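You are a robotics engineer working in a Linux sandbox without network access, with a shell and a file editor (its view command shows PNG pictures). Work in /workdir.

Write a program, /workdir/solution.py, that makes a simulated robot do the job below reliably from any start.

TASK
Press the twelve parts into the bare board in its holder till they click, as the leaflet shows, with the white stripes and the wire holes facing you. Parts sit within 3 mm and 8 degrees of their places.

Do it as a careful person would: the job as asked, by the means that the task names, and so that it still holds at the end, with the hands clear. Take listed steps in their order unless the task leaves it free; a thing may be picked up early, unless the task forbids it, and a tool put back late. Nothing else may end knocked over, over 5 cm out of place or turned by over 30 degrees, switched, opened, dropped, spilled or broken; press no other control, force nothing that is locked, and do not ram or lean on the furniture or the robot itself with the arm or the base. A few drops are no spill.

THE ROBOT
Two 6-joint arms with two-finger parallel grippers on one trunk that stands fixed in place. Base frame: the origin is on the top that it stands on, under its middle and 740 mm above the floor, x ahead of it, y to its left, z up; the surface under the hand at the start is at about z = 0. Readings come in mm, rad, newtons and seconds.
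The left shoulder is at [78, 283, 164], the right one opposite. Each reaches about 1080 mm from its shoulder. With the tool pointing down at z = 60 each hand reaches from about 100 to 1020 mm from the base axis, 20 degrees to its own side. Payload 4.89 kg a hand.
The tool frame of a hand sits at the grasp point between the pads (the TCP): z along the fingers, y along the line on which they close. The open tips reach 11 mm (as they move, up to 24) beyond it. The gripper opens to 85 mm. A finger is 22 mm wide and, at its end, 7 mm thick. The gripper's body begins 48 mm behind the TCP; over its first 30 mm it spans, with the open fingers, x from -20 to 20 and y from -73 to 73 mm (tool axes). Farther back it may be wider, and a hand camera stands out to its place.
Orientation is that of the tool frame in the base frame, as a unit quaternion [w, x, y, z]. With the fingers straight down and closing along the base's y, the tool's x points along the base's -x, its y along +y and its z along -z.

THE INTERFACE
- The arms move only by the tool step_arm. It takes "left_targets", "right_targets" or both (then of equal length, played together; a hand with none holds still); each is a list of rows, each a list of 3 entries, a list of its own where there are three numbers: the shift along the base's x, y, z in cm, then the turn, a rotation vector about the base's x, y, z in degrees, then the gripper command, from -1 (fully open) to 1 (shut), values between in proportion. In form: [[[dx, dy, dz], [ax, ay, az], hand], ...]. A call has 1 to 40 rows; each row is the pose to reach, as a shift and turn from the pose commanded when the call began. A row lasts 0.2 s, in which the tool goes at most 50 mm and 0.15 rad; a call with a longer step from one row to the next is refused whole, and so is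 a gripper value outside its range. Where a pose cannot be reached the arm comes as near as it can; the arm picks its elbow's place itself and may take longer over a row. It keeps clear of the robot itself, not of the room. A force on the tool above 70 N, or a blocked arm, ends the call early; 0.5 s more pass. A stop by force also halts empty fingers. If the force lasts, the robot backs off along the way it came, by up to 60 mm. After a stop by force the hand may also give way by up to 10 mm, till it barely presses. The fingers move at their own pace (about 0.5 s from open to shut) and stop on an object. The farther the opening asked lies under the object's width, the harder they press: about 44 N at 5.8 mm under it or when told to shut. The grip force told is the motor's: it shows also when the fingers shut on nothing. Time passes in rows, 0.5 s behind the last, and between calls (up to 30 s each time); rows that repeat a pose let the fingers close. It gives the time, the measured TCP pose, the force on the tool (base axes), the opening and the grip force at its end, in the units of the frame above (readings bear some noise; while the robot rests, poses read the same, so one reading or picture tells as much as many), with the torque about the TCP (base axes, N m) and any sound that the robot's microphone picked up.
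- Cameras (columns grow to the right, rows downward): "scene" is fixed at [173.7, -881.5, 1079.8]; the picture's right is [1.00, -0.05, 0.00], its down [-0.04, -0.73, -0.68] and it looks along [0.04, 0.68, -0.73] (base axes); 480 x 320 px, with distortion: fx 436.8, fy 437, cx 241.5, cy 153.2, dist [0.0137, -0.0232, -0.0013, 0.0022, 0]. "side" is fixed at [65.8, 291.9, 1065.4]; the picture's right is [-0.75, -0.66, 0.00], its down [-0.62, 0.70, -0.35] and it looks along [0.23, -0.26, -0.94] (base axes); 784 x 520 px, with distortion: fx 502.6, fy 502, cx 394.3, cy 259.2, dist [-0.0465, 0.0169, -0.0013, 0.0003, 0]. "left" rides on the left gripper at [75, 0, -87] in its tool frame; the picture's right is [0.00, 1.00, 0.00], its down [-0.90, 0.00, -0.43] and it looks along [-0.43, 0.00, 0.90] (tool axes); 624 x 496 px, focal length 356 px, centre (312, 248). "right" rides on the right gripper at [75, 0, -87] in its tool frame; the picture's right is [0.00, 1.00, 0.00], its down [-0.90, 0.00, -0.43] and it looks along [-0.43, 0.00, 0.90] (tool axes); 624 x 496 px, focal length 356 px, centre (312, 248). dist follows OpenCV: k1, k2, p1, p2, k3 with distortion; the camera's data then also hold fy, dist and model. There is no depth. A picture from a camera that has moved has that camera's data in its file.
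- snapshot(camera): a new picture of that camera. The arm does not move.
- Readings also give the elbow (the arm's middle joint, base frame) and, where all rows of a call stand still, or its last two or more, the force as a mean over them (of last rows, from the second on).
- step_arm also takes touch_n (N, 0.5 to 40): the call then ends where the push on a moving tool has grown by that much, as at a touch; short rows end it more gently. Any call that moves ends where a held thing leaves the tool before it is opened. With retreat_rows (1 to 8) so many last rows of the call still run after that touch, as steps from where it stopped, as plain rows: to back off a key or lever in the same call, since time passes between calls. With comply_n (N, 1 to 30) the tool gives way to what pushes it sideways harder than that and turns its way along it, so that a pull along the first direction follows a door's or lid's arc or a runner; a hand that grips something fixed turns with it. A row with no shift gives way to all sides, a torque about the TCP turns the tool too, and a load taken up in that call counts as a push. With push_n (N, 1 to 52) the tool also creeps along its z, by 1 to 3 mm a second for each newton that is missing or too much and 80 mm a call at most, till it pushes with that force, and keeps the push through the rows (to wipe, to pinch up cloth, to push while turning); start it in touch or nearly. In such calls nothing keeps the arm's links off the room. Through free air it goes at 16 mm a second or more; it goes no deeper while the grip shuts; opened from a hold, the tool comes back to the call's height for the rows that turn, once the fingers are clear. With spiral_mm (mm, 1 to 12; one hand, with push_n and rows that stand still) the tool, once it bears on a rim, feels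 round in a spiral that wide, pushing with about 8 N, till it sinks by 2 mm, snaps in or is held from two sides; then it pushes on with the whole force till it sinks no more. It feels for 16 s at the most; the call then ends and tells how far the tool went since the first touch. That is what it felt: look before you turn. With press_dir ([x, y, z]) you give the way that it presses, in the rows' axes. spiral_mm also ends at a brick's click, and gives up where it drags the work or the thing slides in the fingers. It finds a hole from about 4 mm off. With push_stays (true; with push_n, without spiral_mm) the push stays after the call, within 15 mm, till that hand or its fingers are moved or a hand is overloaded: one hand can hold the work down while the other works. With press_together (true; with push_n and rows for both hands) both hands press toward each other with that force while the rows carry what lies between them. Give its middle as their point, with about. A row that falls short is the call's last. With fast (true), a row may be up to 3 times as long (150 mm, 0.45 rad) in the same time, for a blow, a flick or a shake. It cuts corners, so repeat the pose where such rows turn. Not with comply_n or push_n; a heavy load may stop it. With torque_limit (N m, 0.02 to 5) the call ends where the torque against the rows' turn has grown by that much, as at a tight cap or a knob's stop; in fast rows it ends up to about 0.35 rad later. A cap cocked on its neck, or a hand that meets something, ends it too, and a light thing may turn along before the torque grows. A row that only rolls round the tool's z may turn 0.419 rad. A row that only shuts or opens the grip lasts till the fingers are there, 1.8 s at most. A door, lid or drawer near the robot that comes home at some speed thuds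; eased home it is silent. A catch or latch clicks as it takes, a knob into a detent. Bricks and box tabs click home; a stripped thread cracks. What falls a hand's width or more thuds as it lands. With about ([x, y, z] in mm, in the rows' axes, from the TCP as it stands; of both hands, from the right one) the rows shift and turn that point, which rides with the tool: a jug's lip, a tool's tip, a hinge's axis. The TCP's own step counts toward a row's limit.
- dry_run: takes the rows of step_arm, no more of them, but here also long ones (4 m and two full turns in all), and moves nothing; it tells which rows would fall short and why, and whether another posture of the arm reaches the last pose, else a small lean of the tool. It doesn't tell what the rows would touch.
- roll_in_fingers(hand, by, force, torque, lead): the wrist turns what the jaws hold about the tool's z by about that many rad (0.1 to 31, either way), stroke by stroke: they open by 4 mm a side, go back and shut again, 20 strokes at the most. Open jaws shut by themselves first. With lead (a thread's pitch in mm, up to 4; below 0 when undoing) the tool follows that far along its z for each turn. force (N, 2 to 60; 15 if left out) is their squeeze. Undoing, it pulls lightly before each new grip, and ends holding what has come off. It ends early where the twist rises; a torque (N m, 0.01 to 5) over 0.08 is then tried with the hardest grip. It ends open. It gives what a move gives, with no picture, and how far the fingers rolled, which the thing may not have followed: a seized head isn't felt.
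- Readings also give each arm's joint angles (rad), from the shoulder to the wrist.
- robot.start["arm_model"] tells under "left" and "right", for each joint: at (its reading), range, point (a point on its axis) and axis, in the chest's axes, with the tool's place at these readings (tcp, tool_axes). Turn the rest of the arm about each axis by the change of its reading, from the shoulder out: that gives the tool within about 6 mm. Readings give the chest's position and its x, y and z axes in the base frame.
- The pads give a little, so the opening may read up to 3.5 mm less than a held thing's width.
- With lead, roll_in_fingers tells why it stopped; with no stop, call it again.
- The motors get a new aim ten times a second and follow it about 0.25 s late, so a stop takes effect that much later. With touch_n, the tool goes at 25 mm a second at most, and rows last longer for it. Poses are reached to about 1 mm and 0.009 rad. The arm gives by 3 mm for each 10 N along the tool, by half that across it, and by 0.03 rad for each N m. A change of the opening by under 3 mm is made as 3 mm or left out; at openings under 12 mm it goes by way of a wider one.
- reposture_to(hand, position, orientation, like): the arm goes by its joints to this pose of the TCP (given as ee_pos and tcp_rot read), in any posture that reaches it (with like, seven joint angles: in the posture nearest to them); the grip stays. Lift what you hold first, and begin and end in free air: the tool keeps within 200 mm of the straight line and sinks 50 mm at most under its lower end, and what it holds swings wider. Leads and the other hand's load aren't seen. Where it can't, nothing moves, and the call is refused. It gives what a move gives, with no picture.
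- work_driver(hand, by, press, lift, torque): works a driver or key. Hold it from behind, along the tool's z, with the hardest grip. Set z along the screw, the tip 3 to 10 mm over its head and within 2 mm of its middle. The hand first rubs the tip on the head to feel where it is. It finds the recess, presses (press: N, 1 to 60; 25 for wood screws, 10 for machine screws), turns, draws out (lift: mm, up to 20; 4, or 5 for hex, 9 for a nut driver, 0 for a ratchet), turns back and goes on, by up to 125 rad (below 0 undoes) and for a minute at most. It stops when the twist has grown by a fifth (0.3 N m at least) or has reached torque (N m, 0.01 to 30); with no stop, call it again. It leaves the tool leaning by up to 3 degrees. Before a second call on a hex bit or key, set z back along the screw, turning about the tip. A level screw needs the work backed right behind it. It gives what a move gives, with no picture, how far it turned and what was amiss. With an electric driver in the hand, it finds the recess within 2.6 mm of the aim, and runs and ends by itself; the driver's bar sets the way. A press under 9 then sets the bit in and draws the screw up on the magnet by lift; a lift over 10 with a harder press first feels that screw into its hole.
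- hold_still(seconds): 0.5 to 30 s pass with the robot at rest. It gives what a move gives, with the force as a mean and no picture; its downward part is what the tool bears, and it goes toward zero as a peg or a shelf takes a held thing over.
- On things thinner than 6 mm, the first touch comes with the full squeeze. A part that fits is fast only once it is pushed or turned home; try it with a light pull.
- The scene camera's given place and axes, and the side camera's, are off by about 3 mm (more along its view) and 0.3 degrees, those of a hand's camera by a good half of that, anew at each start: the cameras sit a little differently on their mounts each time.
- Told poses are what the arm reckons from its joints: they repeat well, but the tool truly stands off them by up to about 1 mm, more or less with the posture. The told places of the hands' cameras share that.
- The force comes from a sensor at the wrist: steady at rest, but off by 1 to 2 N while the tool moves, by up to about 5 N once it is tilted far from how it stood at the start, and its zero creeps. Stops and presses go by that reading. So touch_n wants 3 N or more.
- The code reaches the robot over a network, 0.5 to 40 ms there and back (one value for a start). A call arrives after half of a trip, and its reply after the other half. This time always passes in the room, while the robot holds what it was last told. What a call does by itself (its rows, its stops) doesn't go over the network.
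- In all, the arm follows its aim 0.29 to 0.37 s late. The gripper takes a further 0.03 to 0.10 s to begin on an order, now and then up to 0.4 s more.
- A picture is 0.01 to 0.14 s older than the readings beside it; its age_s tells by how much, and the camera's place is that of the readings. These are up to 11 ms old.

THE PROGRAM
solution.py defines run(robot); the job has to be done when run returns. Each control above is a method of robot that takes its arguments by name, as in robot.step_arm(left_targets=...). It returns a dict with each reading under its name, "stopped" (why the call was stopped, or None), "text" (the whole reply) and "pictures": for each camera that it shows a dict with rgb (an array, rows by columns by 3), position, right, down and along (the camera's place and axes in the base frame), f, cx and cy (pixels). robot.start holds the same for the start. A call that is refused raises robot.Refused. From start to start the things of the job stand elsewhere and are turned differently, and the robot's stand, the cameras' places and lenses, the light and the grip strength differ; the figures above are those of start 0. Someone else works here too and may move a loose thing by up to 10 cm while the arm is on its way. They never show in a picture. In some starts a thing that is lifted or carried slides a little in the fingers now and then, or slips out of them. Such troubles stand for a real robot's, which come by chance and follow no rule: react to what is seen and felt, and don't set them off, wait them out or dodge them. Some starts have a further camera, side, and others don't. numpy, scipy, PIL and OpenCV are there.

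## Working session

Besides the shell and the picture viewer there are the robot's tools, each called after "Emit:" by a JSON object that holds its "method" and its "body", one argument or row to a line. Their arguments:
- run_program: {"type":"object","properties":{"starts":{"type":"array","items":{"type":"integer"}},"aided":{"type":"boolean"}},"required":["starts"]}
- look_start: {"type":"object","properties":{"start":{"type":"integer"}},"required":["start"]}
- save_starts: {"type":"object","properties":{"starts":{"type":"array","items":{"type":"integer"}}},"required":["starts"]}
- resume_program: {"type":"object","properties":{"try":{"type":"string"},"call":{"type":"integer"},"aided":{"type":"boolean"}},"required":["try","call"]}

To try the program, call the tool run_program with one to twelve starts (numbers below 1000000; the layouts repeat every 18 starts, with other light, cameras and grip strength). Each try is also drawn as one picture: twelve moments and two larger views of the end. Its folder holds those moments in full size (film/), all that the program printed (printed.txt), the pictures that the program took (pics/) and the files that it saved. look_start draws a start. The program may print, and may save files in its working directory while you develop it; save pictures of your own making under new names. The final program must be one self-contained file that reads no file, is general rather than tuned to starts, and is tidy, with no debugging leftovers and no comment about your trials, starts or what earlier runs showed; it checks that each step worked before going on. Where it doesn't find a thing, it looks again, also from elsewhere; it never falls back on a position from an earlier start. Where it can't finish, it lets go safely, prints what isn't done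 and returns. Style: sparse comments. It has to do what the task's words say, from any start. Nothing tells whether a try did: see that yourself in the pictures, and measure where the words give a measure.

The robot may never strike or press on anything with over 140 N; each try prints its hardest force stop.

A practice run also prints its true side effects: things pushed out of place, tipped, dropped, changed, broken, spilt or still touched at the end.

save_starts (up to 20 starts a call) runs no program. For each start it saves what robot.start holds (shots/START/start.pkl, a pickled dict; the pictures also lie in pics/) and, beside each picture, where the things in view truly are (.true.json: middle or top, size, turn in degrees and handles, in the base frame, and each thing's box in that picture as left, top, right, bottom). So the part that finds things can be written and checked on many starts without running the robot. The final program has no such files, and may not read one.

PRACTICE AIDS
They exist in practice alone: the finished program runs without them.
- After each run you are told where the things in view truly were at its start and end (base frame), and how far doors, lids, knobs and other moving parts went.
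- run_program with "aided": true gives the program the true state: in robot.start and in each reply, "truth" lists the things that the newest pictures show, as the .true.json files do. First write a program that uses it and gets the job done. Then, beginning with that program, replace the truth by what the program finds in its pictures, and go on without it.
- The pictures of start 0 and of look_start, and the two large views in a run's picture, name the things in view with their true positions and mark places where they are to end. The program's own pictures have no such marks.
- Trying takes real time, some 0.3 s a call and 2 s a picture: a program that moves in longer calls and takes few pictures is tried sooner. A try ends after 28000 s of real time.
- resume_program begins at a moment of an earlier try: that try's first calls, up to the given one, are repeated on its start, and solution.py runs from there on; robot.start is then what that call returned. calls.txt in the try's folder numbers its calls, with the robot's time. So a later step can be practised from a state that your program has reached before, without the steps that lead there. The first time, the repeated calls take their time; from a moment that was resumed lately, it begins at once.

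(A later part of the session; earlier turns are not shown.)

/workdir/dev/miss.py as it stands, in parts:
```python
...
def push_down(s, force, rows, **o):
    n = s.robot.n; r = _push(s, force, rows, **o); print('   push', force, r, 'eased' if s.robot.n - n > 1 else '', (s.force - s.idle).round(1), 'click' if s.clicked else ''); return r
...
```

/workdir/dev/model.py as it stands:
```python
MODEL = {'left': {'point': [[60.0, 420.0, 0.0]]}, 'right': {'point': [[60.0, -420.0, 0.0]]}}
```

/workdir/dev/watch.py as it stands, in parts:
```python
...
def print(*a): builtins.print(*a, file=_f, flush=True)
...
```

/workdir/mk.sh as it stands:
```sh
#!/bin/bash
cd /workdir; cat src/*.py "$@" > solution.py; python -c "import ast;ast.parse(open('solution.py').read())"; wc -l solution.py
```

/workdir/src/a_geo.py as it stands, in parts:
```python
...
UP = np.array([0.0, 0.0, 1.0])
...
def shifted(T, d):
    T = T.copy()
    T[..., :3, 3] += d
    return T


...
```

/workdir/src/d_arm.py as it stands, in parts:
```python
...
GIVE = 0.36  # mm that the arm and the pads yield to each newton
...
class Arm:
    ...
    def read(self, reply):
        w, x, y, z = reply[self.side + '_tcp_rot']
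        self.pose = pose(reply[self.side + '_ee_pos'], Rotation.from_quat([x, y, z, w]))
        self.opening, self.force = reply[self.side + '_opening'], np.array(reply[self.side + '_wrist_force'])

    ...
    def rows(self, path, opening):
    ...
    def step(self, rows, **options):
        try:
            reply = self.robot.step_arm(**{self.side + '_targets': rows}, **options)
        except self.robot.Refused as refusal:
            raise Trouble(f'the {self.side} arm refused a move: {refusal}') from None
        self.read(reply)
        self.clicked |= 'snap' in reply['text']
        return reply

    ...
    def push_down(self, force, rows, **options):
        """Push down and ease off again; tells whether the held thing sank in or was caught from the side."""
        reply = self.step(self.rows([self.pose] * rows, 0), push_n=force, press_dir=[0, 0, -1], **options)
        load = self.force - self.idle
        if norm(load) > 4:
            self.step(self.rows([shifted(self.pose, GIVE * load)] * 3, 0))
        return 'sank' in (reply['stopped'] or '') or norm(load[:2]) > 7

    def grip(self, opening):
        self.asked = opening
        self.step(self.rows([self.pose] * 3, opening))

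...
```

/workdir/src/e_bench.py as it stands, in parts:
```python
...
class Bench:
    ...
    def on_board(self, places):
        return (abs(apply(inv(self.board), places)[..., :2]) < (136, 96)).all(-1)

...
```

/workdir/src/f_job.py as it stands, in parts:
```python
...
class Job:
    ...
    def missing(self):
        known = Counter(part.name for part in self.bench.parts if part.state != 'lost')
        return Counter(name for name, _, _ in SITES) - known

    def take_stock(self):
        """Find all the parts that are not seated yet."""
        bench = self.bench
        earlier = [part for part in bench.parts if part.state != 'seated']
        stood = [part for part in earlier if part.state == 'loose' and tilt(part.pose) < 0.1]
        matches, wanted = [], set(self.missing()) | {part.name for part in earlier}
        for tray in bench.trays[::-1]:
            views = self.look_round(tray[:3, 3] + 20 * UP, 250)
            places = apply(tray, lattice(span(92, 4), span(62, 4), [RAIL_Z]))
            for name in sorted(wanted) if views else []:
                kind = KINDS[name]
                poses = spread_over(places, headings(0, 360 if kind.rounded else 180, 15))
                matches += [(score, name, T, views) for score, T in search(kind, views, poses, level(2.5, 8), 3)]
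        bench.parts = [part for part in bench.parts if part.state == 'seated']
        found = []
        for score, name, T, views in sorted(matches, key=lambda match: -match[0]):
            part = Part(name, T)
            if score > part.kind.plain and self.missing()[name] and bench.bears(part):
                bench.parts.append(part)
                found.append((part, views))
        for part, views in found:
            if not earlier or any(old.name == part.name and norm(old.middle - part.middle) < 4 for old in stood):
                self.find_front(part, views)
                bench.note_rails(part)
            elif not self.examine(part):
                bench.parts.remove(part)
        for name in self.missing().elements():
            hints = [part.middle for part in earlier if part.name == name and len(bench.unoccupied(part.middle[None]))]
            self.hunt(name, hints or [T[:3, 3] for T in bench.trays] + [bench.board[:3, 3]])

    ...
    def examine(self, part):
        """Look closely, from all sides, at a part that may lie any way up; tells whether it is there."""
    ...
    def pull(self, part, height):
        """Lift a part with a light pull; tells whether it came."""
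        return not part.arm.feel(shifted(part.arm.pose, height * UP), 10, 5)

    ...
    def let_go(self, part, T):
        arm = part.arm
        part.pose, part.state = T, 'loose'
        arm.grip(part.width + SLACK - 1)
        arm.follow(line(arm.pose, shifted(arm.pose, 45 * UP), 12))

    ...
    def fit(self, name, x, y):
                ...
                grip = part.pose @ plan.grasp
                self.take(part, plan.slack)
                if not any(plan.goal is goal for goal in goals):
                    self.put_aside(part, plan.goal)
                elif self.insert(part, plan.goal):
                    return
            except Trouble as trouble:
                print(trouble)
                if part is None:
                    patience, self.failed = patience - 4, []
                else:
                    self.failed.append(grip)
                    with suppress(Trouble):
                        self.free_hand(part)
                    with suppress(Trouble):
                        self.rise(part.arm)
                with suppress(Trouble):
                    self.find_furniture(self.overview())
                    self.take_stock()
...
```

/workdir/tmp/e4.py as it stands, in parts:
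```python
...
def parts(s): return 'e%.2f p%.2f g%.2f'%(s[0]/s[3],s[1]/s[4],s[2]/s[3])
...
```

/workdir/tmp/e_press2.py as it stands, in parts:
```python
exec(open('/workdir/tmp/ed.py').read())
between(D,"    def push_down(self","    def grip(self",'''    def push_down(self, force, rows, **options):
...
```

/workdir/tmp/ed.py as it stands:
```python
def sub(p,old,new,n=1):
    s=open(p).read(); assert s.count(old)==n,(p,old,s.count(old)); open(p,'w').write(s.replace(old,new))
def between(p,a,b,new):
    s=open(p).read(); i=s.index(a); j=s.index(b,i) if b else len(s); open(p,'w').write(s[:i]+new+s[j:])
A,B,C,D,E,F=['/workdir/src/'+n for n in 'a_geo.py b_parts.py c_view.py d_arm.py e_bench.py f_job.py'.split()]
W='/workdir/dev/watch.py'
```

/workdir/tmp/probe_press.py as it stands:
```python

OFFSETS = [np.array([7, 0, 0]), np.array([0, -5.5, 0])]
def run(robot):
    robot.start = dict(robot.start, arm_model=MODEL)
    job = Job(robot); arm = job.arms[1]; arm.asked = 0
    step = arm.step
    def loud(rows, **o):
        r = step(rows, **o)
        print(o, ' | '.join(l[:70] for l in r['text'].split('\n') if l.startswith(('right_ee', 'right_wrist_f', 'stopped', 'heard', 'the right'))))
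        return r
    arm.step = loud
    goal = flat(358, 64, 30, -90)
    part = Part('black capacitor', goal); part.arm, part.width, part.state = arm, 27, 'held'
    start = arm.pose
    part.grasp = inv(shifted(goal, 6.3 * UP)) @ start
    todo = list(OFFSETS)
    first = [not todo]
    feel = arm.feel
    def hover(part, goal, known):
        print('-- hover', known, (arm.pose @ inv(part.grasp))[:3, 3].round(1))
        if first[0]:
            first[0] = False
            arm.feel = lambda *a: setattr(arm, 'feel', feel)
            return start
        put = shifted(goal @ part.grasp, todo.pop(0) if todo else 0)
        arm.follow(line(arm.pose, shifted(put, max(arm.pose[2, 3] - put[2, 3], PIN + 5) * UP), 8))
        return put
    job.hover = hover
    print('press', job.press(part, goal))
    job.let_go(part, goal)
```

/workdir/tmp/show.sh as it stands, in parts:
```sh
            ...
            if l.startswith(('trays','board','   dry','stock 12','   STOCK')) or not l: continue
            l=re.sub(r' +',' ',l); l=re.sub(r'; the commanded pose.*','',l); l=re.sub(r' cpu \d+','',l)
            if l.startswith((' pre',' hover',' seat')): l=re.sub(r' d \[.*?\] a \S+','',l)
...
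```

```bash
cd /workdir && cp tmp/good_029.py solution.py; wc -l runs/038*/dev.txt; grep -v '^\(trays\|board\|   dry\|stock 12\)' runs/038_start124/dev.txt | sed 's/  */ /g; s/; the commanded pose.*//; s/ d \[[^]]*\] a [0-9.]*//' | cut -c1-150 | head -150
```

```text
  156 runs/038_start120/dev.txt
  681 runs/038_start122/dev.txt
  223 runs/038_start123/dev.txt
  130 runs/038_start124/dev.txt
 1190 total
== black capacitor left w 27+11 lean 10>10 cost 3.2 call 85 t 166 cpu 2
 pre s 0.62 err [-0.7 0.2 -0.4] yaw 0.1 tilt -0.0 open 26.8
 INJECT offset [ 1.8 -4.1 0. ]
 hover s 0.61 err [-1. 0.8 -0.1] yaw -0.0 tilt -0.2
 push 30 True [-0.4 -0.2 2.3] click
 press SNAP 4 [0. 0.5 0.6]
 seat True s 0.56 err [-0.9 0.8 -0.4] yaw -0.9 tilt 0.0
== black capacitor right w 27+11 lean 10>10 cost 3.0 call 103 t 202 cpu 1
 pre s 0.61 err [ 0.3 -0.9 -0.4] yaw 0.9 tilt -0.0 open 26.8
 INJECT offset [-6.2 0.5 0. ]
 hover s 0.51 err [ 0.2 -0.6 -0.2] yaw -0.4 tilt -0.2
 push 30 False eased [ 0.1 1.3 -0.1] 
 hover s 0.50 err [ 0.5 -1.1 1.4] yaw -0.2 tilt -0.5
 push 30 True [ 1.4 -0.2 1. ] click
 press SNAP 10 [-0.1 0.1 -1. ]
 seat True s 0.49 err [-0.6 -0.3 -0.4] yaw 0.2 tilt -0.0
== yellow transformer left w 34+11 lean 10>10 cost 3.1 call 127 t 264 cpu 0
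 pre s 0.67 err [-1. -0.2 0.1] yaw 0.2 tilt 0.0 open 34.1
 INJECT offset [3.8 2. 0. ]
 hover s 0.57 err [-1.6 0.3 -0.7] yaw -0.1 tilt -0.2
 push 30 True [ 0.4 -0.4 2.9] click
 press SNAP 4 [ 0.2 -0. 0.6]
 seat True s 0.51 err [-0.8 0.7 0.1] yaw 0.1 tilt 0.0
== heat sink right w 20+11 lean 0>0 cost 0.7 call 145 t 300 cpu 0
 pre s 0.61 err [-0.9 -0.7 0.4] yaw 0.6 tilt 0.0 open 20.0
 hover s 0.63 err [-0.4 -0.4 -0.1] yaw -0.1 tilt 0.6
 push 30 True [ 2.6 -0.7 -1.5] click
 press SNAP 4 [ 0.3 -0.1 -0. ]
 seat True s 0.59 err [-0.3 -0.3 0.4] yaw 1.2 tilt -0.0
== copper choke left w 15+11 lean 20>20 cost 6.1 call 163 t 334 cpu 0
 pre s 0.57 err [-1. 1.3 -0. ] yaw 0.7 tilt 0.0 open 16.0
 !! 171 349 ['stopped in row 13 (left hand): the held thing left the tool
the left hand stopped in row 13 (left hand): the held thing left the tool
 hunt copper choke [[170.0, 193.0, 85.0]]
 tile 0.40 [104. 158. 18.] 0.36 [145. 232. 20.]
 exam False 0.26 v7 [98 154 21] yaw -90 tilt 180 err [99. 99. 99.] yaw 0.0 tilt 0.0 call 256
 exam False 0.28 v7 [133 231 20] yaw 1 tilt 163 err [99. 99. 99.] yaw 0.0 tilt 0.0 call 281
 tile 0.48 [137. 305. 15.] 0.47 [137. 305. 15.]
 exam True 0.47 v7 [127 316 17] yaw 138 tilt 94 err [-0.7 0.1 0.5] yaw -11.8 tilt -4.2 call 321
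 STOCK copper choke [127 316 17] yaw 138 tilt 94 err [-0.7 0.1 0.5] yaw -11.8 tilt -4.2
== copper choke left w 15+11 lean 44>50 cost 21.6 DETOUR [420 589 4] yaw 90 tilt 0 call 322 t 657 cpu 3
 pre s 0.47 err [-1.2 -0.2 0.7] yaw -22.0 tilt -4.5 open 16.0
 hover s 0.39 err [-1.3 1. 0.4] yaw -0.2 tilt 3.9
 !! 336 698 ["stopped in row 7 (left hand): the force on the tool changed by as much as was asked
 set_down 6
 exam True 0.53 v7 [420 591 4] yaw -90 tilt 0 err [-0.6 1.2 1.2] yaw 0.3 tilt 0.0 call 365
== copper choke left w 15+11 lean 0>0 cost 2.8 call 366 t 754 cpu 0
 pre s 0.59 err [-0.3 1.8 1.2] yaw 0.1 tilt 0.0 open 16.0
 INJECT offset [1.9 1.7 0. ]
 hover s 0.41 err [-0.7 -0.7 -0.6] yaw 0.2 tilt -0.2
 push 30 True [-0.3 0.3 1.8] click
 press SNAP 4 [-0.2 1. 0.9]
 seat True s 0.49 err [-0.9 0.6 -0. ] yaw 0.1 tilt 0.0
== red film capacitor right w 13+11 lean 10>10 cost 3.4 call 386 t 802 cpu 0
 pre s 0.84 err [-0.5 -0.3 -0.2] yaw 0.1 tilt 0.0 open 12.7
 hover s 0.58 err [-0. 0.7 0.5] yaw 0.8 tilt -0.2
 push 30 True [-0.1 1. 1.8] click
 press SNAP 4 [-0.3 -1.2 -0.4]
 seat True s 0.73 err [-0.6 -0.5 -0.2] yaw 1.2 tilt -0.0
== brown capacitor right w 18+11 lean 10>10 cost 2.4 call 404 t 832 cpu 2
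 pre s 0.65 err [ 0.1 -0.2 0.3] yaw 1.0 tilt -0.0 open 17.6
 INJECT offset [2.4 1.2 0. ]
 hover s 0.46 err [-0.4 -0.7 -0.5] yaw -0.0 tilt -0.2
 push 30 True [1.2 0. 0.4] click
 press SNAP 4 [0.2 0.3 0.9]
 seat True s 0.49 err [-0.3 -0.4 0.3] yaw 0.2 tilt -0.0
== brown capacitor left w 18+11 lean 20>20 cost 8.6 call 424 t 872 cpu 1
 pre s 0.63 err [-1.1 0.7 0.3] yaw -4.1 tilt -0.0 open 17.6
 INJECT offset [ 0.2 -2.5 0. ]
 hover s 0.56 err [-1.1 0.5 0.2] yaw -1.1 tilt -0.1
 push 30 True [-0.7 0.3 1.5] click
 press SNAP 4 [-0.2 0.7 0.4]
 seat True s 0.51 err [-0.7 0.7 0.3] yaw -0.9 tilt 0.0
== blue relay left w 29+11 lean 10>10 cost 3.5 call 442 t 905 cpu 0
 pre s 0.91 err [-0.4 0.6 0.2] yaw 0.5 tilt 0.0 open 28.9
 INJECT offset [ 2. -1.6 0. ]
 hover s 0.84 err [-1. 0.7 1.7] yaw -0.4 tilt 0.8
 push 30 True [ 0.7 -1.1 1.8] click
 press SNAP 4 [ 0.3 -0. -1.1]
 seat True s 0.85 err [-0.9 0.6 0.2] yaw 0.1 tilt 0.0
== blue relay right w 29+11 lean 30>30 cost 17.0 call 462 t 941 cpu 0
 pre s 0.99 err [-0.5 -0.5 0.2] yaw -0.2 tilt 0.0 open 28.9
 hover s 0.78 err [ 0.2 -0.5 1.8] yaw -0.9 tilt -0.1
 push 30 True [-0.8 0.2 1.4] click
 press SNAP 4 [-0.7 -0. -1.5]
 INJECT deaf
 seat True s 0.88 err [-0.4 -0.6 0.2] yaw 0.2 tilt -0.0
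== blue relay left w 16+11 lean 0>0 cost 0.0 call 480 t 978 cpu 0
 pre s 0.73 err [-0.9 0.6 0.2] yaw -0.1 tilt -0.0 open 16.0
 !! 486 989 ["stopped in row 3 (left hand): the force on the tool changed by as much as was asked
 push 42 True eased [ 9.7 -10.5 -0.6] 
 seat True s 0.73 err [-0.8 0.6 0.2] yaw 0.1 tilt 0.0
== orange terminal block left w 20+11 lean 30>30 cost 11.9 call 492 t 997 cpu 0
 pre s 0.78 err [-0.4 0.7 0.3] yaw 0.8 tilt 0.0 open 19.6
 INJECT offset [2. 3.9 0. ]
 hover s 0.55 err [-1.1 -0.2 0.1] yaw -0.2 tilt -0.3
 push 30 True [-0.5 -0.7 2. ] click
 press SNAP 4 [-0.3 0.4 -0.2]
 seat True s 0.67 err [-0.9 0.6 0.3] yaw 1.1 tilt 0.0
== grey terminal block right w 14+11 lean 20>20 cost 5.2 call 510 t 1034 cpu 0
 pre s 0.53 err [-0.7 0.7 0.3] yaw 0.2 tilt -0.0 open 14.0
 hover s 0.52 err [-0.6 0.1 -0.5] yaw 0.1 tilt -0.2
 push 30 True [0.8 1.6 1. ] click
 press SNAP 4 [ 0.1 -0.9 1. ]
 INJECT deaf
 seat True s 0.52 err [-0.2 -0.7 0.3] yaw 0.2 tilt -0.0
== grey terminal block left w 14+11 lean 0>0 cost 0.0 call 528 t 1070 cpu 0
 pre s 0.65 err [-1.4 0.7 0.3] yaw 0.5 tilt -0.0 open 14.0
 !! 534 1081 ["stopped in row 3 (left hand): the force on the tool changed by as much as was asked
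 push 42 True eased [ 7.7 -8.7 0.1] 
the left hand did not reach its pose
 hunt grey terminal block [[155.0, -11.0, 39.0]]
 tile 0.62 [154. -10. 42.] 0.57 [154. -11. 41.]
 exam True 0.58 v7 [155 -11 30] yaw -90 tilt 0 err [-0.8 0.6 0.4] yaw 0.4 tilt 0.0 call 623
== grey terminal block right w 14+11 lean 0>0 cost 0.0 call 626 t 1265 cpu 0
 pre s 0.57 err [-0.5 -1. 0.4] yaw -0.0 tilt 0.0 open 14.0
 !! 632 1276 ['heard: pop', "stopped in row 3 (right hand): the force on the tool changed by as much as was asked
 push 42 True eased [4.3 8.3 0.2] click
 seat True s 0.60 err [-0.2 -0.7 0.3] yaw 0.2 tilt -0.0
END 1289.5 cpu 152.950254708
```

```bash
cd /workdir && f(){ grep -v '^\(trays\|board\|   dry\|stock 12\|     tile\)' runs/038_start$1/dev.txt | sed 's/  */ /g; s/; the commanded pose.*//; s/ d \[[^]]*\] a [0-9.]*//; s/stopped in row/row/; s/ cpu [0-9]*$//' | cut -c1-125; }; f 122 | awk '/== brown/{p=1} p' | head -75; echo ...; f 122 | grep -v '^ ' | sed 's/call.*//; s/lean.*//' | sort | uniq -c | sort -rn | head -14; f 122 | tail -4; for s in 120 123; do echo "#### $s"; f $s | grep -v '^\( pre\| hover\| seat True\| press SNAP 4\| push 30 True \[.*click\| exam\| STOCK\)' | cut -c1-110 | head -64; done
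```

```text
== brown capacitor right w 18+11 lean 0>0 cost 1.5 call 433 t 901
 pre s 0.57 err [-0.1 0.2 0.3] yaw -0.1 tilt -0.0 open 17.6
 hover s 0.42 err [-0.2 0.1 -0.7] yaw -0.5 tilt -0.2
 push 30 True [0. 0.9 1.8] click
 press SNAP 4 [-0.6 -0.4 0.1]
 INJECT deaf
 seat True s 0.46 err [-0.6 -0.1 0.3] yaw 0.2 tilt 0.0
== brown capacitor right w 18+11 lean 0>0 cost 0.4 call 451 t 935
 pre s 0.44 err [ 0.1 -0.1 0.3] yaw 1.4 tilt -0.0 open 18.1
 !! 457 944 ["row 3 (right hand): the force on the tool changed by as much as was asked
 push 42 True eased [10.1 11.1 0.8] 
the right hand did not reach its pose
 hunt brown capacitor [[311.0, 84.0, 42.0]]
 exam False 0.26 v7 [369 58 63] yaw 171 tilt 101 err [99. 99. 99.] yaw 0.0 tilt 0.0 call 540
 exam False 0.27 v7 [258 161 30] yaw -166 tilt 106 err [99. 99. 99.] yaw 0.0 tilt 0.0 call 563
 exam False 0.24 v7 [254 195 26] yaw 17 tilt 91 err [99. 99. 99.] yaw 0.0 tilt 0.0 call 597
 exam False 0.18 v7 [368 59 62] yaw 170 tilt 128 err [99. 99. 99.] yaw 0.0 tilt 0.0 call 631
 exam False 0.22 v7 [255 51 27] yaw -172 tilt 101 err [99. 99. 99.] yaw 0.0 tilt 0.0 call 654
 exam False 0.13 v7 [226 38 29] yaw 2 tilt 88 err [99. 99. 99.] yaw 0.0 tilt 0.0 call 732
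stock 11 {'brown capacitor': 1} call 968 t 2061
== brown capacitor left w 18+11 lean 10>10 cost 3.6 call 973 t 2069
 pre s 0.65 err [0.5 1.1 0.3] yaw 0.0 tilt -0.0 open 18.1
the left hand did not reach its pose
 hover s 0.59 err [ 0.5 0.4 -0.8] yaw 1.3 tilt 0.9
 !! 988 2099 ["row 6 (left hand): the force on the tool changed by as much as was asked
 set_down 6
 hunt brown capacitor [[273.0, -185.0, 0.0], [357.0, 461.0, 0.0], [310.0, 119.0, 30.0]]
 exam False 0.23 v7 [368 31 59] yaw -0 tilt 92 err [99. 99. 99.] yaw 0.0 tilt 0.0 call 1091
 exam False 0.24 v7 [254 195 27] yaw 177 tilt 92 err [99. 99. 99.] yaw 0.0 tilt 0.0 call 1114
 exam False 0.25 v7 [305 135 42] yaw -2 tilt 90 err [99. 99. 99.] yaw 0.0 tilt 0.0 call 1159
 exam False 0.26 v7 [356 54 71] yaw 4 tilt 87 err [99. 99. 99.] yaw 0.0 tilt 0.0 call 1243
 exam False 0.20 v7 [366 59 57] yaw -32 tilt 174 err [99. 99. 99.] yaw 0.0 tilt 0.0 call 1268
stock 11 {'brown capacitor': 1} call 1511 t 3273
== brown capacitor left w 18+11 lean 10>10 cost 3.6 call 1514 t 3286
 pre s 0.57 err [-0.4 1.3 0.3] yaw 0.1 tilt 0.0 open 17.6
the left hand did not reach its pose
 !! 1526 3311 ["row 5 (left hand): the force on the tool changed by as much as was asked
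 exam True 0.55 v7 [320 458 11] yaw 1 tilt 0 err [-0. 1.2 0.1] yaw -0.3 tilt -0.0 call 1600
 hunt brown capacitor [[273.0, -186.0, 0.0], [357.0, 461.0, 0.0], [310.0, 119.0, 30.0]]
 exam False 0.26 v7 [369 58 63] yaw 159 tilt 106 err [99. 99. 99.] yaw 0.0 tilt 0.0 call 1656
 exam False 0.24 v7 [254 195 25] yaw 5 tilt 91 err [99. 99. 99.] yaw 0.0 tilt 0.0 call 1679
 exam False 0.25 v7 [305 135 42] yaw -5 tilt 89 err [99. 99. 99.] yaw 0.0 tilt 0.0 call 1724
 exam False 0.21 v7 [365 59 59] yaw -109 tilt 178 err [99. 99. 99.] yaw 0.0 tilt 0.0 call 1806
 exam False 0.28 v7 [355 54 68] yaw -26 tilt 109 err [99. 99. 99.] yaw 0.0 tilt 0.0 call 1829
stock 11 {'brown capacitor': 1} call 2072 t 4538
== brown capacitor left w 18+11 lean 10>10 cost 3.6 call 2075 t 4550
 pre s 0.59 err [-0.3 1.3 0.1] yaw -0.6 tilt -0.0 open 18.1
the left hand did not reach its pose
 hover s 0.51 err [-1. 1.9 0.2] yaw -0.5 tilt 0.8
 !! 2090 4579 ["row 7 (left hand): the force on the tool changed by as much as was asked
 set_down 6
 hunt brown capacitor [[357.0, 461.0, 0.0], [273.0, -185.0, -0.0], [310.0, 119.0, 30.0]]
 exam False 0.25 v7 [368 31 57] yaw 1 tilt 90 err [99. 99. 99.] yaw 0.0 tilt 0.0 call 2193
 exam False 0.25 v7 [254 195 26] yaw 5 tilt 90 err [99. 99. 99.] yaw 0.0 tilt 0.0 call 2216
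 exam False 0.18 v7 [356 53 42] yaw -27 tilt 97 err [99. 99. 99.] yaw 0.0 tilt 0.0 call 2320
 exam False 0.27 v7 [356 54 69] yaw -25 tilt 112 err [99. 99. 99.] yaw 0.0 tilt 0.0 call 2343
stock 11 {'brown capacitor': 1} call 2586 t 5700
== brown capacitor left w 18+11 lean 10>10 cost 3.6 call 2589 t 5712
 pre s 0.63 err [0.1 0.4 0.3] yaw 0.0 tilt -0.0 open 17.6
the left hand did not reach its pose
 !! 2601 5739 ["row 5 (left hand): the force on the tool changed by as much as was asked
 exam True 0.56 v7 [320 459 11] yaw -0 tilt 0 err [0.4 1.5 0.1] yaw 0.2 tilt -0.0 call 2675
 hunt brown capacitor [[357.0, 461.0, 0.0], [273.0, -186.0, -0.0], [310.0, 119.0, 30.0]]
 exam False 0.26 v7 [369 36 64] yaw 35 tilt 121 err [99. 99. 99.] yaw 0.0 tilt 0.0 call 2731
 exam False 0.23 v7 [254 194 27] yaw 12 tilt 91 err [99. 99. 99.] yaw 0.0 tilt 0.0 call 2754
 exam False 0.15 v7 [322 166 47] yaw -162 tilt 107 err [99. 99. 99.] yaw 0.0 tilt 0.0 call 2799
 exam False 0.19 v7 [365 58 57] yaw -147 tilt 176 err [99. 99. 99.] yaw 0.0 tilt 0.0 call 2881
 exam False 0.28 v7 [355 54 67] yaw -45 tilt 107 err [99. 99. 99.] yaw 0.0 tilt 0.0 call 2904
 exam False 0.18 v7 [248 41 33] yaw 16 tilt 103 err [99. 99. 99.] yaw 0.0 tilt 0.0 call 3019
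stock 11 {'brown capacitor': 1} call 3170 t 7082
== brown capacitor left w 18+11 lean 10>10 cost 3.6 call 3173 t 7096
 pre s 0.58 err [0. 1.4 0.1] yaw -0.6 tilt -0.0 open 17.6
the left hand did not reach its pose
 !! 3185 7122 ["row 5 (left hand): the force on the tool changed by as much as was asked
 exam True 0.54 v7 [318 458 11] yaw 1 tilt 0 err [-0.3 0.8 0.2] yaw 0.3 tilt -0.0 call 3259
...
     13 the left hand did not reach its pose
     12 stock 11 {'brown capacitor': 1} 
     12 == brown capacitor left w 18+11 
      4 == black capacitor left w 27+11 
      2 == brown capacitor right w 18+11 
      1 the right hand did not reach its pose
      1 Stopped: the brown capacitor cannot be fitted. Not fitted: brown capacitor, brown capacitor, blue relay, blue relay, orange t
      1 END 16038.1 cpu 3538.152403125
      1 == yellow transformer left w 34+11 
      1 == red film capacitor left w 13+11 
      1 == heat sink right w 20+11 
      1 == copper choke left w 15+11 
      1 == black capacitor right w 27+11 
 set_down 6
 exam True 0.55 v7 [395 527 11] yaw -89 tilt 0 err [-0.5 1.6 0.4] yaw 0.3 tilt 0.0 call 7171
Stopped: the brown capacitor cannot be fitted. Not fitted: brown capacitor, brown capacitor, blue relay, blue relay, orange t
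END 16038.1 cpu 3538.152403125
#### 120
== black capacitor left w 27+11 lean 20>20 cost 4.9 call 88 t 165
== black capacitor right w 27+11 lean 10>10 cost 4.7 call 106 t 204
 INJECT offset [-3.1 0. 0. ]
== yellow transformer left w 34+11 lean 0>0 cost 1.3 call 124 t 241
 INJECT offset [-2. -0.4 0. ]
== heat sink right w 20+11 lean 0>0 cost 0.5 call 142 t 277
== copper choke left w 15+11 lean 10>10 cost 1.6 call 160 t 311
 INJECT offset [-3.3 5.1 0. ]
== red film capacitor right w 13+11 lean 10>10 cost 3.8 call 178 t 343
== brown capacitor right w 18+11 lean 10>10 cost 2.3 call 196 t 375
 INJECT offset [1.1 1.9 0. ]
== brown capacitor left w 18+11 lean 20>20 cost 5.9 call 214 t 411
 INJECT deaf
== brown capacitor left w 18+11 lean 0>0 cost 0.4 call 230 t 440
 !! 238 455 ["row 3 (left hand): the force on the tool changed by as much as was asked
 push 42 True eased [ 5.7 -11.9 0.5] 
the left hand did not reach its pose
 hunt brown capacitor [[309.0, -60.0, 42.0]]
stock 11 {'brown capacitor': 1} call 766 t 1627
no brown capacitor is to be found
 hunt brown capacitor [[204.0, -277.0, 0.0], [240.0, 333.0, 0.0], [310.0, 20.0, 30.0]]
== brown capacitor right w 18+11 lean 0>0 cost 0.4 call 1029 t 2200
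 !! 1037 2214 ['heard: pop', "row 3 (right hand): the force on the tool changed by as much as was asked
 !! 1039 2218 ['heard: pop']
 push 42 False eased [6.7 4.9 0.1] click
== blue relay left w 29+11 lean 10>10 cost 3.4 call 1047 t 2230
== blue relay right w 16+11 lean 40>40 cost 19.8 call 1065 t 2264
== orange terminal block left w 14+11 lean 40>40 cost 20.1 call 1083 t 2299
 INJECT offset [-2.8 -1.1 0. ]
== grey terminal block right w 14+11 lean 20>20 cost 6.1 call 1101 t 2332
 INJECT offset [ 2. -1.6 0. ]
END 2362.6 cpu 408.326298912
#### 123
== black capacitor left w 27+11 lean 10>10 cost 2.6 call 83 t 152
 INJECT deaf
== black capacitor left w 27+11 lean 0>0 cost 0.0 call 99 t 191
 !! 105 203 ["row 3 (left hand): the force on the tool changed by as much as was asked
 push 42 False eased [ 7.1 -4. 1.2] 
== black capacitor right w 27+11 lean 0>0 cost 2.3 call 113 t 217
 push 30 False eased [0.2 1.4 2.6] 
== yellow transformer left w 34+11 lean 0>0 cost 1.6 call 137 t 274
 INJECT deaf
== yellow transformer left w 34+11 lean 0>0 cost 0.0 call 153 t 302
 !! 159 311 ['heard: pop', "row 3 (left hand): the force on the tool changed by as much as was asked
 push 42 False eased [ 7.9 -6.3 1.1] click
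== heat sink right w 20+11 lean 0>0 cost 1.0 call 167 t 324
 INJECT deaf
== heat sink right w 20+11 lean 0>0 cost 0.0 call 183 t 352
 !! 191 366 ['heard: pop', "row 3 (right hand): the force on the tool changed by as much as was asked
 !! 193 370 ['heard: pop']
 push 42 True eased [ 8.6 5.6 -0.3] click
== copper choke left w 15+11 lean 20>20 cost 5.1 call 199 t 379
 INJECT offset [-3.5 -1.5 0. ]
== red film capacitor right w 13+11 lean 0>0 cost 1.3 call 217 t 411
 INJECT offset [ 5.4 -4.1 0. ]
 push 30 False eased [-0.4 -0.6 2.9] 
== brown capacitor right w 18+11 lean 0>0 cost 2.1 call 241 t 469
 INJECT offset [ 3.5 -0.3 0. ]
== brown capacitor left w 18+11 lean 20>20 cost 6.8 call 261 t 509
 INJECT deaf
== brown capacitor left w 18+11 lean 0>0 cost 0.4 call 277 t 540
 !! 283 550 ["row 3 (left hand): the force on the tool changed by as much as was asked
 !! 285 553 ['heard: pop']
 push 42 True eased [ 4.2 -8.7 2.1] 
the left hand did not reach its pose
 hunt brown capacitor [[309.0, -61.0, 42.0]]
== brown capacitor right w 18+11 lean 0>0 cost 0.4 call 442 t 881
 !! 448 908 ["row 3 (right hand): the force on the tool changed by as much as was asked
 !! 450 911 ['heard: pop']
 push 42 True eased [12.4 7.4 -0.2] 
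the right hand did not reach its pose
 hunt brown capacitor [[310.0, -60.0, 42.0]]
== brown capacitor left w 18+11 lean 0>0 cost 0.4 call 643 t 1334
 !! 649 1345 ["row 3 (left hand): the force on the tool changed by as much as was asked
 !! 651 1349 ['heard: pop']
 push 42 True eased [ 7.2 -9. 3.7] 
the left hand did not reach its pose
 hunt brown capacitor [[309.0, -61.0, 42.0]]
== brown capacitor left w 18+11 lean 0>0 cost 0.4 call 802 t 1672
 !! 808 1684 ["row 3 (left hand): the force on the tool changed by as much as was asked
 !! 810 1688 ['heard: pop']
 push 42 False eased [ 6.5 -10.4 1.6] 
the left hand did not reach its pose
 hunt brown capacitor [[309.0, -61.0, 42.0]]
== brown capacitor left w 18+11 lean 0>0 cost 0.4 call 992 t 2089
 !! 998 2100 ["row 2 (left hand): the force on the tool changed by as much as was asked
 !! 1000 2104 ['heard: pop']
 push 42 True eased [ 5.3 -9. 1.8] click
== blue relay left w 29+11 lean 10>10 cost 2.7 call 1004 t 2108
the blue relay is not where it was
 hunt blue relay [[299.0, 352.0, 21.0]]
== blue relay right w 29+11 lean 10>10 cost 3.4 call 1099 t 2304
== blue relay left w 29+11 lean 20>0 cost 14.0 DETOUR [427 266 8] yaw -45 tilt 90 call 1119 t 2347
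 !! 1131 2367 ["row 8 (left hand): the force on the tool changed by as much as was asked
 set_down 6
== blue relay left w 29+11 lean 31>60 cost 27.8 DETOUR [420 259 4] yaw 0 tilt 0 call 1157 t 2407
 !! 1169 2444 ["row 9 (left hand): the force on the tool changed by as much as was asked
```

```bash
cd /workdir && cat > tmp/e_press3.py <<'EOF'
exec(open('/workdir/tmp/ed.py').read())
between(D,"        load = self.force - self.idle\n","    def grip(self",'''        caught = norm((self.force - self.idle)[:2]) > 7
        for axes in (UP, 1):  # most of the side load goes with the push
            load = (self.force - self.idle) * axes
            if norm(load) > 4:
                self.step(self.rows([shifted(self.pose, GIVE * load)] * 3, 0))
        return caught or 'sank' in (reply['stopped'] or '')

''')
sub(D,"""        self.clicked |= 'snap' in reply['text']
""","""        self.clicked = 'snap' in reply['text'] or self.clicked and 'pop' not in reply['text']
""")
sub(F,"""        for name in self.missing().elements():
""","""        for part in stood:
            if bench.on_board(part.middle) and self.missing()[part.name]:
                bench.parts.append(part)
                if not self.examine(part):
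                    bench.parts.remove(part)
        for name in self.missing().elements():
""")
sub(F,"""                if part is None:
                    patience, self.failed = patience - 4, []
""","""                if part is None or self.missing():
                    patience -= 4
                if part is None:
                    self.failed = []
""")
EOF
python tmp/e_press3.py
python - <<'EOF'
p='/workdir/tmp/probe_press.py'
s=open(p).read()
s=s.replace("OFFSETS = [np.array([7, 0, 0]), np.array([0, -5.5, 0])]","OFFSETS = []")
s=s.replace("    job.let_go(part, goal)\n","""    print('-- again: pull and push', job.pull(part, 10)); arm.push_down(42, 8); print('clicked', arm.clicked)
    job.let_go(part, goal)
""")
open(p,'w').write(s)
EOF
./mk.sh dev/model.py tmp/probe_press.py
```

```text
1525 solution.py
```

Emit:
{"method": "resume_program", "body": {
  "try": "029_start202",
  "call": 114,
  "aided": false
}}

```text
start 202: the program ran to its end; ended at 252 s after 12 calls; force stops 0; side effects: none; picture: runs/039_start202/film.png
truly, at the start (base frame, mm): black capacitor middle [362.0, 409.0, 31.0], turned -104.0 degrees; black capacitor middle [340.0, -367.0, 31.0], turned -158.0 degrees; yellow transformer middle [330.0, 277.0, 27.0], turned -14.0 degrees; heat sink middle [289.0, -241.0, 28.0], turned -68.0 degrees; copper choke middle [256.0, 296.0, 26.0], turned -104.0 degrees; red film capacitor middle [219.0, -270.0, 19.0], turned 22.0 degrees; brown capacitor middle [272.0, 362.0, 23.0], turned -14.0 degrees; brown capacitor middle [315.0, -304.0, 23.0], turned -68.0 degrees; blue relay middle [346.0, 343.0, 21.0], turned -104.0 degrees; blue relay middle [270.0, -396.0, 21.0], turned -68.0 degrees; orange terminal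 block middle [289.0, 428.0, 20.0], turned -104.0 degrees; grey terminal block middle [244.0, -333.0, 20.0], turned -68.0 degrees; leaflet middle [560.0, 71.0, 133.0], turned -97.0 degrees; right parts tray middle [280.0, -318.0, 6.0], turned -68.0 degrees; left parts tray middle [309.0, 352.0, 6.0], turned -104.0 degrees
truly, at the end (base frame, mm): black capacitor middle [358.0, 110.0, 50.0], turned -90.0 degrees; black capacitor middle [358.0, 64.0, 50.0], turned -90.0 degrees; yellow transformer middle [330.0, 277.0, 27.0], turned -14.0 degrees; heat sink middle [289.0, -241.0, 28.0], turned -68.0 degrees; copper choke middle [256.0, 296.0, 26.0], turned -104.0 degrees; red film capacitor middle [219.0, -270.0, 19.0], turned 22.0 degrees; brown capacitor middle [272.0, 362.0, 23.0], turned -14.0 degrees; brown capacitor middle [315.0, -304.0, 23.0], turned -68.0 degrees; blue relay middle [346.0, 343.0, 21.0], turned -104.0 degrees; blue relay middle [270.0, -396.0, 21.0], turned -68.0 degrees; orange terminal block middle [289.0, 428.0, 20.0], turned -104.0 degrees; grey terminal block middle [244.0, -333.0, 20.0], turned -68.0 degrees; leaflet middle [560.0, 71.0, 133.0], turned -97.0 degrees; left parts tray middle [309.0, 352.0, 6.0], turned -104.0 degrees; right parts tray middle [280.0, -318.0, 6.0], turned -68.0 degrees
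-- hover False [358.   64.   36.3]
{'push_n': 30, 'press_dir': [0, 0, -1], 'spiral_mm': 4} right_ee_pos: [359.4, 66.9, 77.9] | right_wrist_force: [-12.5, -8.4, 11.0] | the right tool went since the first touch: [1.1, 2.7, -0.4]
{} right_ee_pos: [359.5, 67.1, 78.1] | right_wrist_force: [-11.7, -7.5, 2.8]
{} right_ee_pos: [358.6, 65.9, 79.9] | right_wrist_force: [-2.4, 0.1, -1.3]
{'push_n': 42, 'press_dir': [0, 0, -1]} right_ee_pos: [357.9, 65.7, 71.1] | right_wrist_force: [-10.8, -8.8, 36.3] | heard: snap
{} right_ee_pos: [357.9, 65.4, 71.1] | right_wrist_force: [-5.7, -1.6, 2.2]
{} right_ee_pos: [357.8, 65.3, 71.1] | right_wrist_force: [-0.5, -0.7, 0.2]
press True
{'touch_n': 10} right_ee_pos: [357.8, 65.4, 71.1] | right_wrist_force: [-0.1, -0.3, -1.0] | stopped in row 3 (right hand): the force on the tool changed by as muc
-- again: pull and push False
{'push_n': 42, 'press_dir': [0, 0, -1]} right_ee_pos: [357.4, 65.9, 65.4] | right_wrist_force: [-8.6, -9.1, 36.0]
{} right_ee_pos: [357.3, 65.9, 65.4] | right_wrist_force: [-2.2, -2.7, 5.1]
{} right_ee_pos: [357.3, 65.7, 65.4] | right_wrist_force: [2.3, 2.8, -1.2]
clicked True
{} right_ee_pos: [356.6, 64.8, 65.0] | right_wrist_force: [-0.1, 0.6, 0.1]
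{} right_ee_pos: [356.5, 64.6, 110.2] | right_wrist_force: [0.1, 0.1, -0.9]
```

```bash
cd /workdir && ./mk.sh && cat runs/039_start202/printed.txt | cut -c1-200; diff tmp/good_029.py solution.py
```

```text
1492 solution.py
-- hover False [358.   64.   36.3]
{'push_n': 30, 'press_dir': [0, 0, -1], 'spiral_mm': 4} right_ee_pos: [359.4, 66.9, 77.9] | right_wrist_force: [-12.5, -8.4, 11.0] | the right tool went since the first touch: [1.1, 2.7, -0.4]
{} right_ee_pos: [359.5, 67.1, 78.1] | right_wrist_force: [-11.7, -7.5, 2.8]
{} right_ee_pos: [358.6, 65.9, 79.9] | right_wrist_force: [-2.4, 0.1, -1.3]
{'push_n': 42, 'press_dir': [0, 0, -1]} right_ee_pos: [357.9, 65.7, 71.1] | right_wrist_force: [-10.8, -8.8, 36.3] | heard: snap
{} right_ee_pos: [357.9, 65.4, 71.1] | right_wrist_force: [-5.7, -1.6, 2.2]
{} right_ee_pos: [357.8, 65.3, 71.1] | right_wrist_force: [-0.5, -0.7, 0.2]
press True
{'touch_n': 10} right_ee_pos: [357.8, 65.4, 71.1] | right_wrist_force: [-0.1, -0.3, -1.0] | stopped in row 3 (right hand): the force on the tool changed by as muc
-- again: pull and push False
{'push_n': 42, 'press_dir': [0, 0, -1]} right_ee_pos: [357.4, 65.9, 65.4] | right_wrist_force: [-8.6, -9.1, 36.0]
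{} right_ee_pos: [357.3, 65.9, 65.4] | right_wrist_force: [-2.2, -2.7, 5.1]
{} right_ee_pos: [357.3, 65.7, 65.4] | right_wrist_force: [2.3, 2.8, -1.2]
clicked True
{} right_ee_pos: [356.6, 64.8, 65.0] | right_wrist_force: [-0.1, 0.6, 0.1]
{} right_ee_pos: [356.5, 64.6, 110.2] | right_wrist_force: [0.1, 0.1, -0.9]
638a639
> GIVE = 0.36  # mm that the arm and the pads yield to each newton
687a689
>         self.idle = self.force
692c694
<         self.opening = reply[self.side + '_opening']
---
>         self.opening, self.force = reply[self.side + '_opening'], np.array(reply[self.side + '_wrist_force'])
781c783
<         self.clicked |= 'snap' in reply['text']
---
>         self.clicked = 'snap' in reply['text'] or self.clicked and 'pop' not in reply['text']
795a798
>         self.idle = self.force
804a808
>         """Push down and ease off again; tells whether the held thing sank in or was caught from the side."""
806c810,815
<         return reply['stopped'] or ''
---
>         caught = norm((self.force - self.idle)[:2]) > 7
>         for axes in (UP, 1):  # most of the side load goes with the push
>             load = (self.force - self.idle) * axes
>             if norm(load) > 4:
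>                 self.step(self.rows([shifted(self.pose, GIVE * load)] * 3, 0))
>         return caught or 'sank' in (reply['stopped'] or '')
1230a1240,1244
>         for part in stood:
>             if bench.on_board(part.middle) and self.missing()[part.name]:
>                 bench.parts.append(part)
>                 if not self.examine(part):
>                     bench.parts.remove(part)
1359c1373
<             on_pins = part.is_held() and 'sank' not in arm.push_down(30, 3, spiral_mm=4)
---
>             on_pins = part.is_held() and not arm.push_down(30, 3, spiral_mm=4)
1447a1462,1463
>                 if part is None or self.missing():
>                     patience -= 4
1449c1465
<                     patience, self.failed = patience - 4, []
---
>                     self.failed = []
```

Emit:
{"method": "run_program", "body": {
  "starts": [212,213],
  "aided": false
}}

```text
start 212: the program ran to its end; ended at 586 s after 304 calls; force stops 0; side effects: none; picture: runs/040_start212/film.png
truly, at the start (base frame, mm): black capacitor middle [395.0, 529.0, 31.0], turned -89.0 degrees; black capacitor middle [283.0, -263.0, 31.0], turned 157.0 degrees; yellow transformer middle [397.0, 393.0, 27.0], turned 1.0 degrees; heat sink middle [335.0, -137.0, 28.0], turned -113.0 degrees; copper choke middle [321.0, 392.0, 26.0], turned -89.0 degrees; red film capacitor middle [265.0, -108.0, 19.0], turned -23.0 degrees; brown capacitor middle [320.0, 460.0, 23.0], turned 1.0 degrees; brown capacitor middle [309.0, -200.0, 23.0], turned -113.0 degrees; blue relay middle [396.0, 461.0, 21.0], turned -89.0 degrees; blue relay middle [213.0, -233.0, 21.0], turned -113.0 degrees; orange terminal block middle [319.0, 528.0, 20.0], turned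 -89.0 degrees; grey terminal block middle [239.0, -171.0, 20.0], turned -113.0 degrees; leaflet middle [582.0, 244.0, 133.0], turned -84.0 degrees; right parts tray middle [274.0, -185.0, 6.0], turned -113.0 degrees
truly, at the end (base frame, mm): black capacitor middle [358.0, 210.0, 50.0], turned -89.0 degrees; black capacitor middle [358.0, 164.0, 50.0], turned -89.0 degrees; yellow transformer middle [356.0, 112.0, 46.0], turned -90.0 degrees; heat sink middle [362.0, 45.0, 47.0], turned -90.0 degrees; copper choke middle [306.0, 204.0, 45.0], turned -90.0 degrees; red film capacitor middle [306.0, 150.0, 38.0], turned 90.0 degrees; brown capacitor middle [310.0, 40.0, 42.0], turned -89.0 degrees; brown capacitor middle [310.0, 84.0, 42.0], turned -90.0 degrees; blue relay middle [258.0, 150.0, 40.0], turned 90.0 degrees; blue relay middle [258.0, 98.0, 40.0], turned -90.0 degrees; orange terminal block middle [254.0, 204.0, 39.0], turned -90.0 degrees; grey terminal block middle [254.0, 40.0, 39.0], turned -90.0 degrees; left parts tray middle [358.0, 460.0, 6.0], turned -89.0 degrees; leaflet middle [582.0, 244.0, 133.0], turned -84.0 degrees; right parts tray middle [274.0, -185.0, 6.0], turned -113.0 degrees

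start 213: the program ran to its end; ended at 578 s after 303 calls; force stops 0; side effects: none; picture: runs/040_start213/film.png
truly, at the start (base frame, mm): black capacitor middle [305.0, 421.0, 31.0], turned -95.0 degrees; black capacitor middle [360.0, -387.0, 31.0], turned 176.0 degrees; yellow transformer middle [294.0, 286.0, 27.0], turned -5.0 degrees; heat sink middle [370.0, -251.0, 28.0], turned -94.0 degrees; copper choke middle [218.0, 292.0, 26.0], turned -95.0 degrees; red film capacitor middle [294.0, -245.0, 19.0], turned -4.0 degrees; brown capacitor middle [223.0, 360.0, 23.0], turned -5.0 degrees; brown capacitor middle [365.0, -319.0, 23.0], turned -94.0 degrees; blue relay middle [299.0, 354.0, 21.0], turned -95.0 degrees; blue relay middle [284.0, -381.0, 21.0], turned -94.0 degrees; orange terminal block middle [229.0, 428.0, 20.0], turned -95.0 degrees; grey terminal block middle [289.0, -313.0, 20.0], turned -94.0 degrees; leaflet middle [577.0, -57.0, 133.0], turned -81.0 degrees; right parts tray middle [327.0, -316.0, 6.0], turned -94.0 degrees
truly, at the end (base frame, mm): black capacitor middle [358.0, 110.0, 50.0], turned -90.0 degrees; black capacitor middle [358.0, 64.0, 50.0], turned -90.0 degrees; yellow transformer middle [356.0, 12.0, 46.0], turned -90.0 degrees; heat sink middle [362.0, -55.0, 47.0], turned -90.0 degrees; copper choke middle [306.0, 104.0, 45.0], turned -90.0 degrees; red film capacitor middle [306.0, 50.0, 38.0], turned 90.0 degrees; brown capacitor middle [310.0, -60.0, 42.0], turned -89.0 degrees; brown capacitor middle [310.0, -16.0, 42.0], turned -90.0 degrees; blue relay middle [258.0, 50.0, 40.0], turned -90.0 degrees; blue relay middle [258.0, -2.0, 40.0], turned -90.0 degrees; orange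 terminal block middle [254.0, 104.0, 39.0], turned -90.0 degrees; grey terminal block middle [254.0, -60.0, 39.0], turned -90.0 degrees; right parts tray middle [327.0, -316.0, 6.0], turned -94.0 degrees; left parts tray middle [261.0, 357.0, 6.0], turned -95.0 degrees
```

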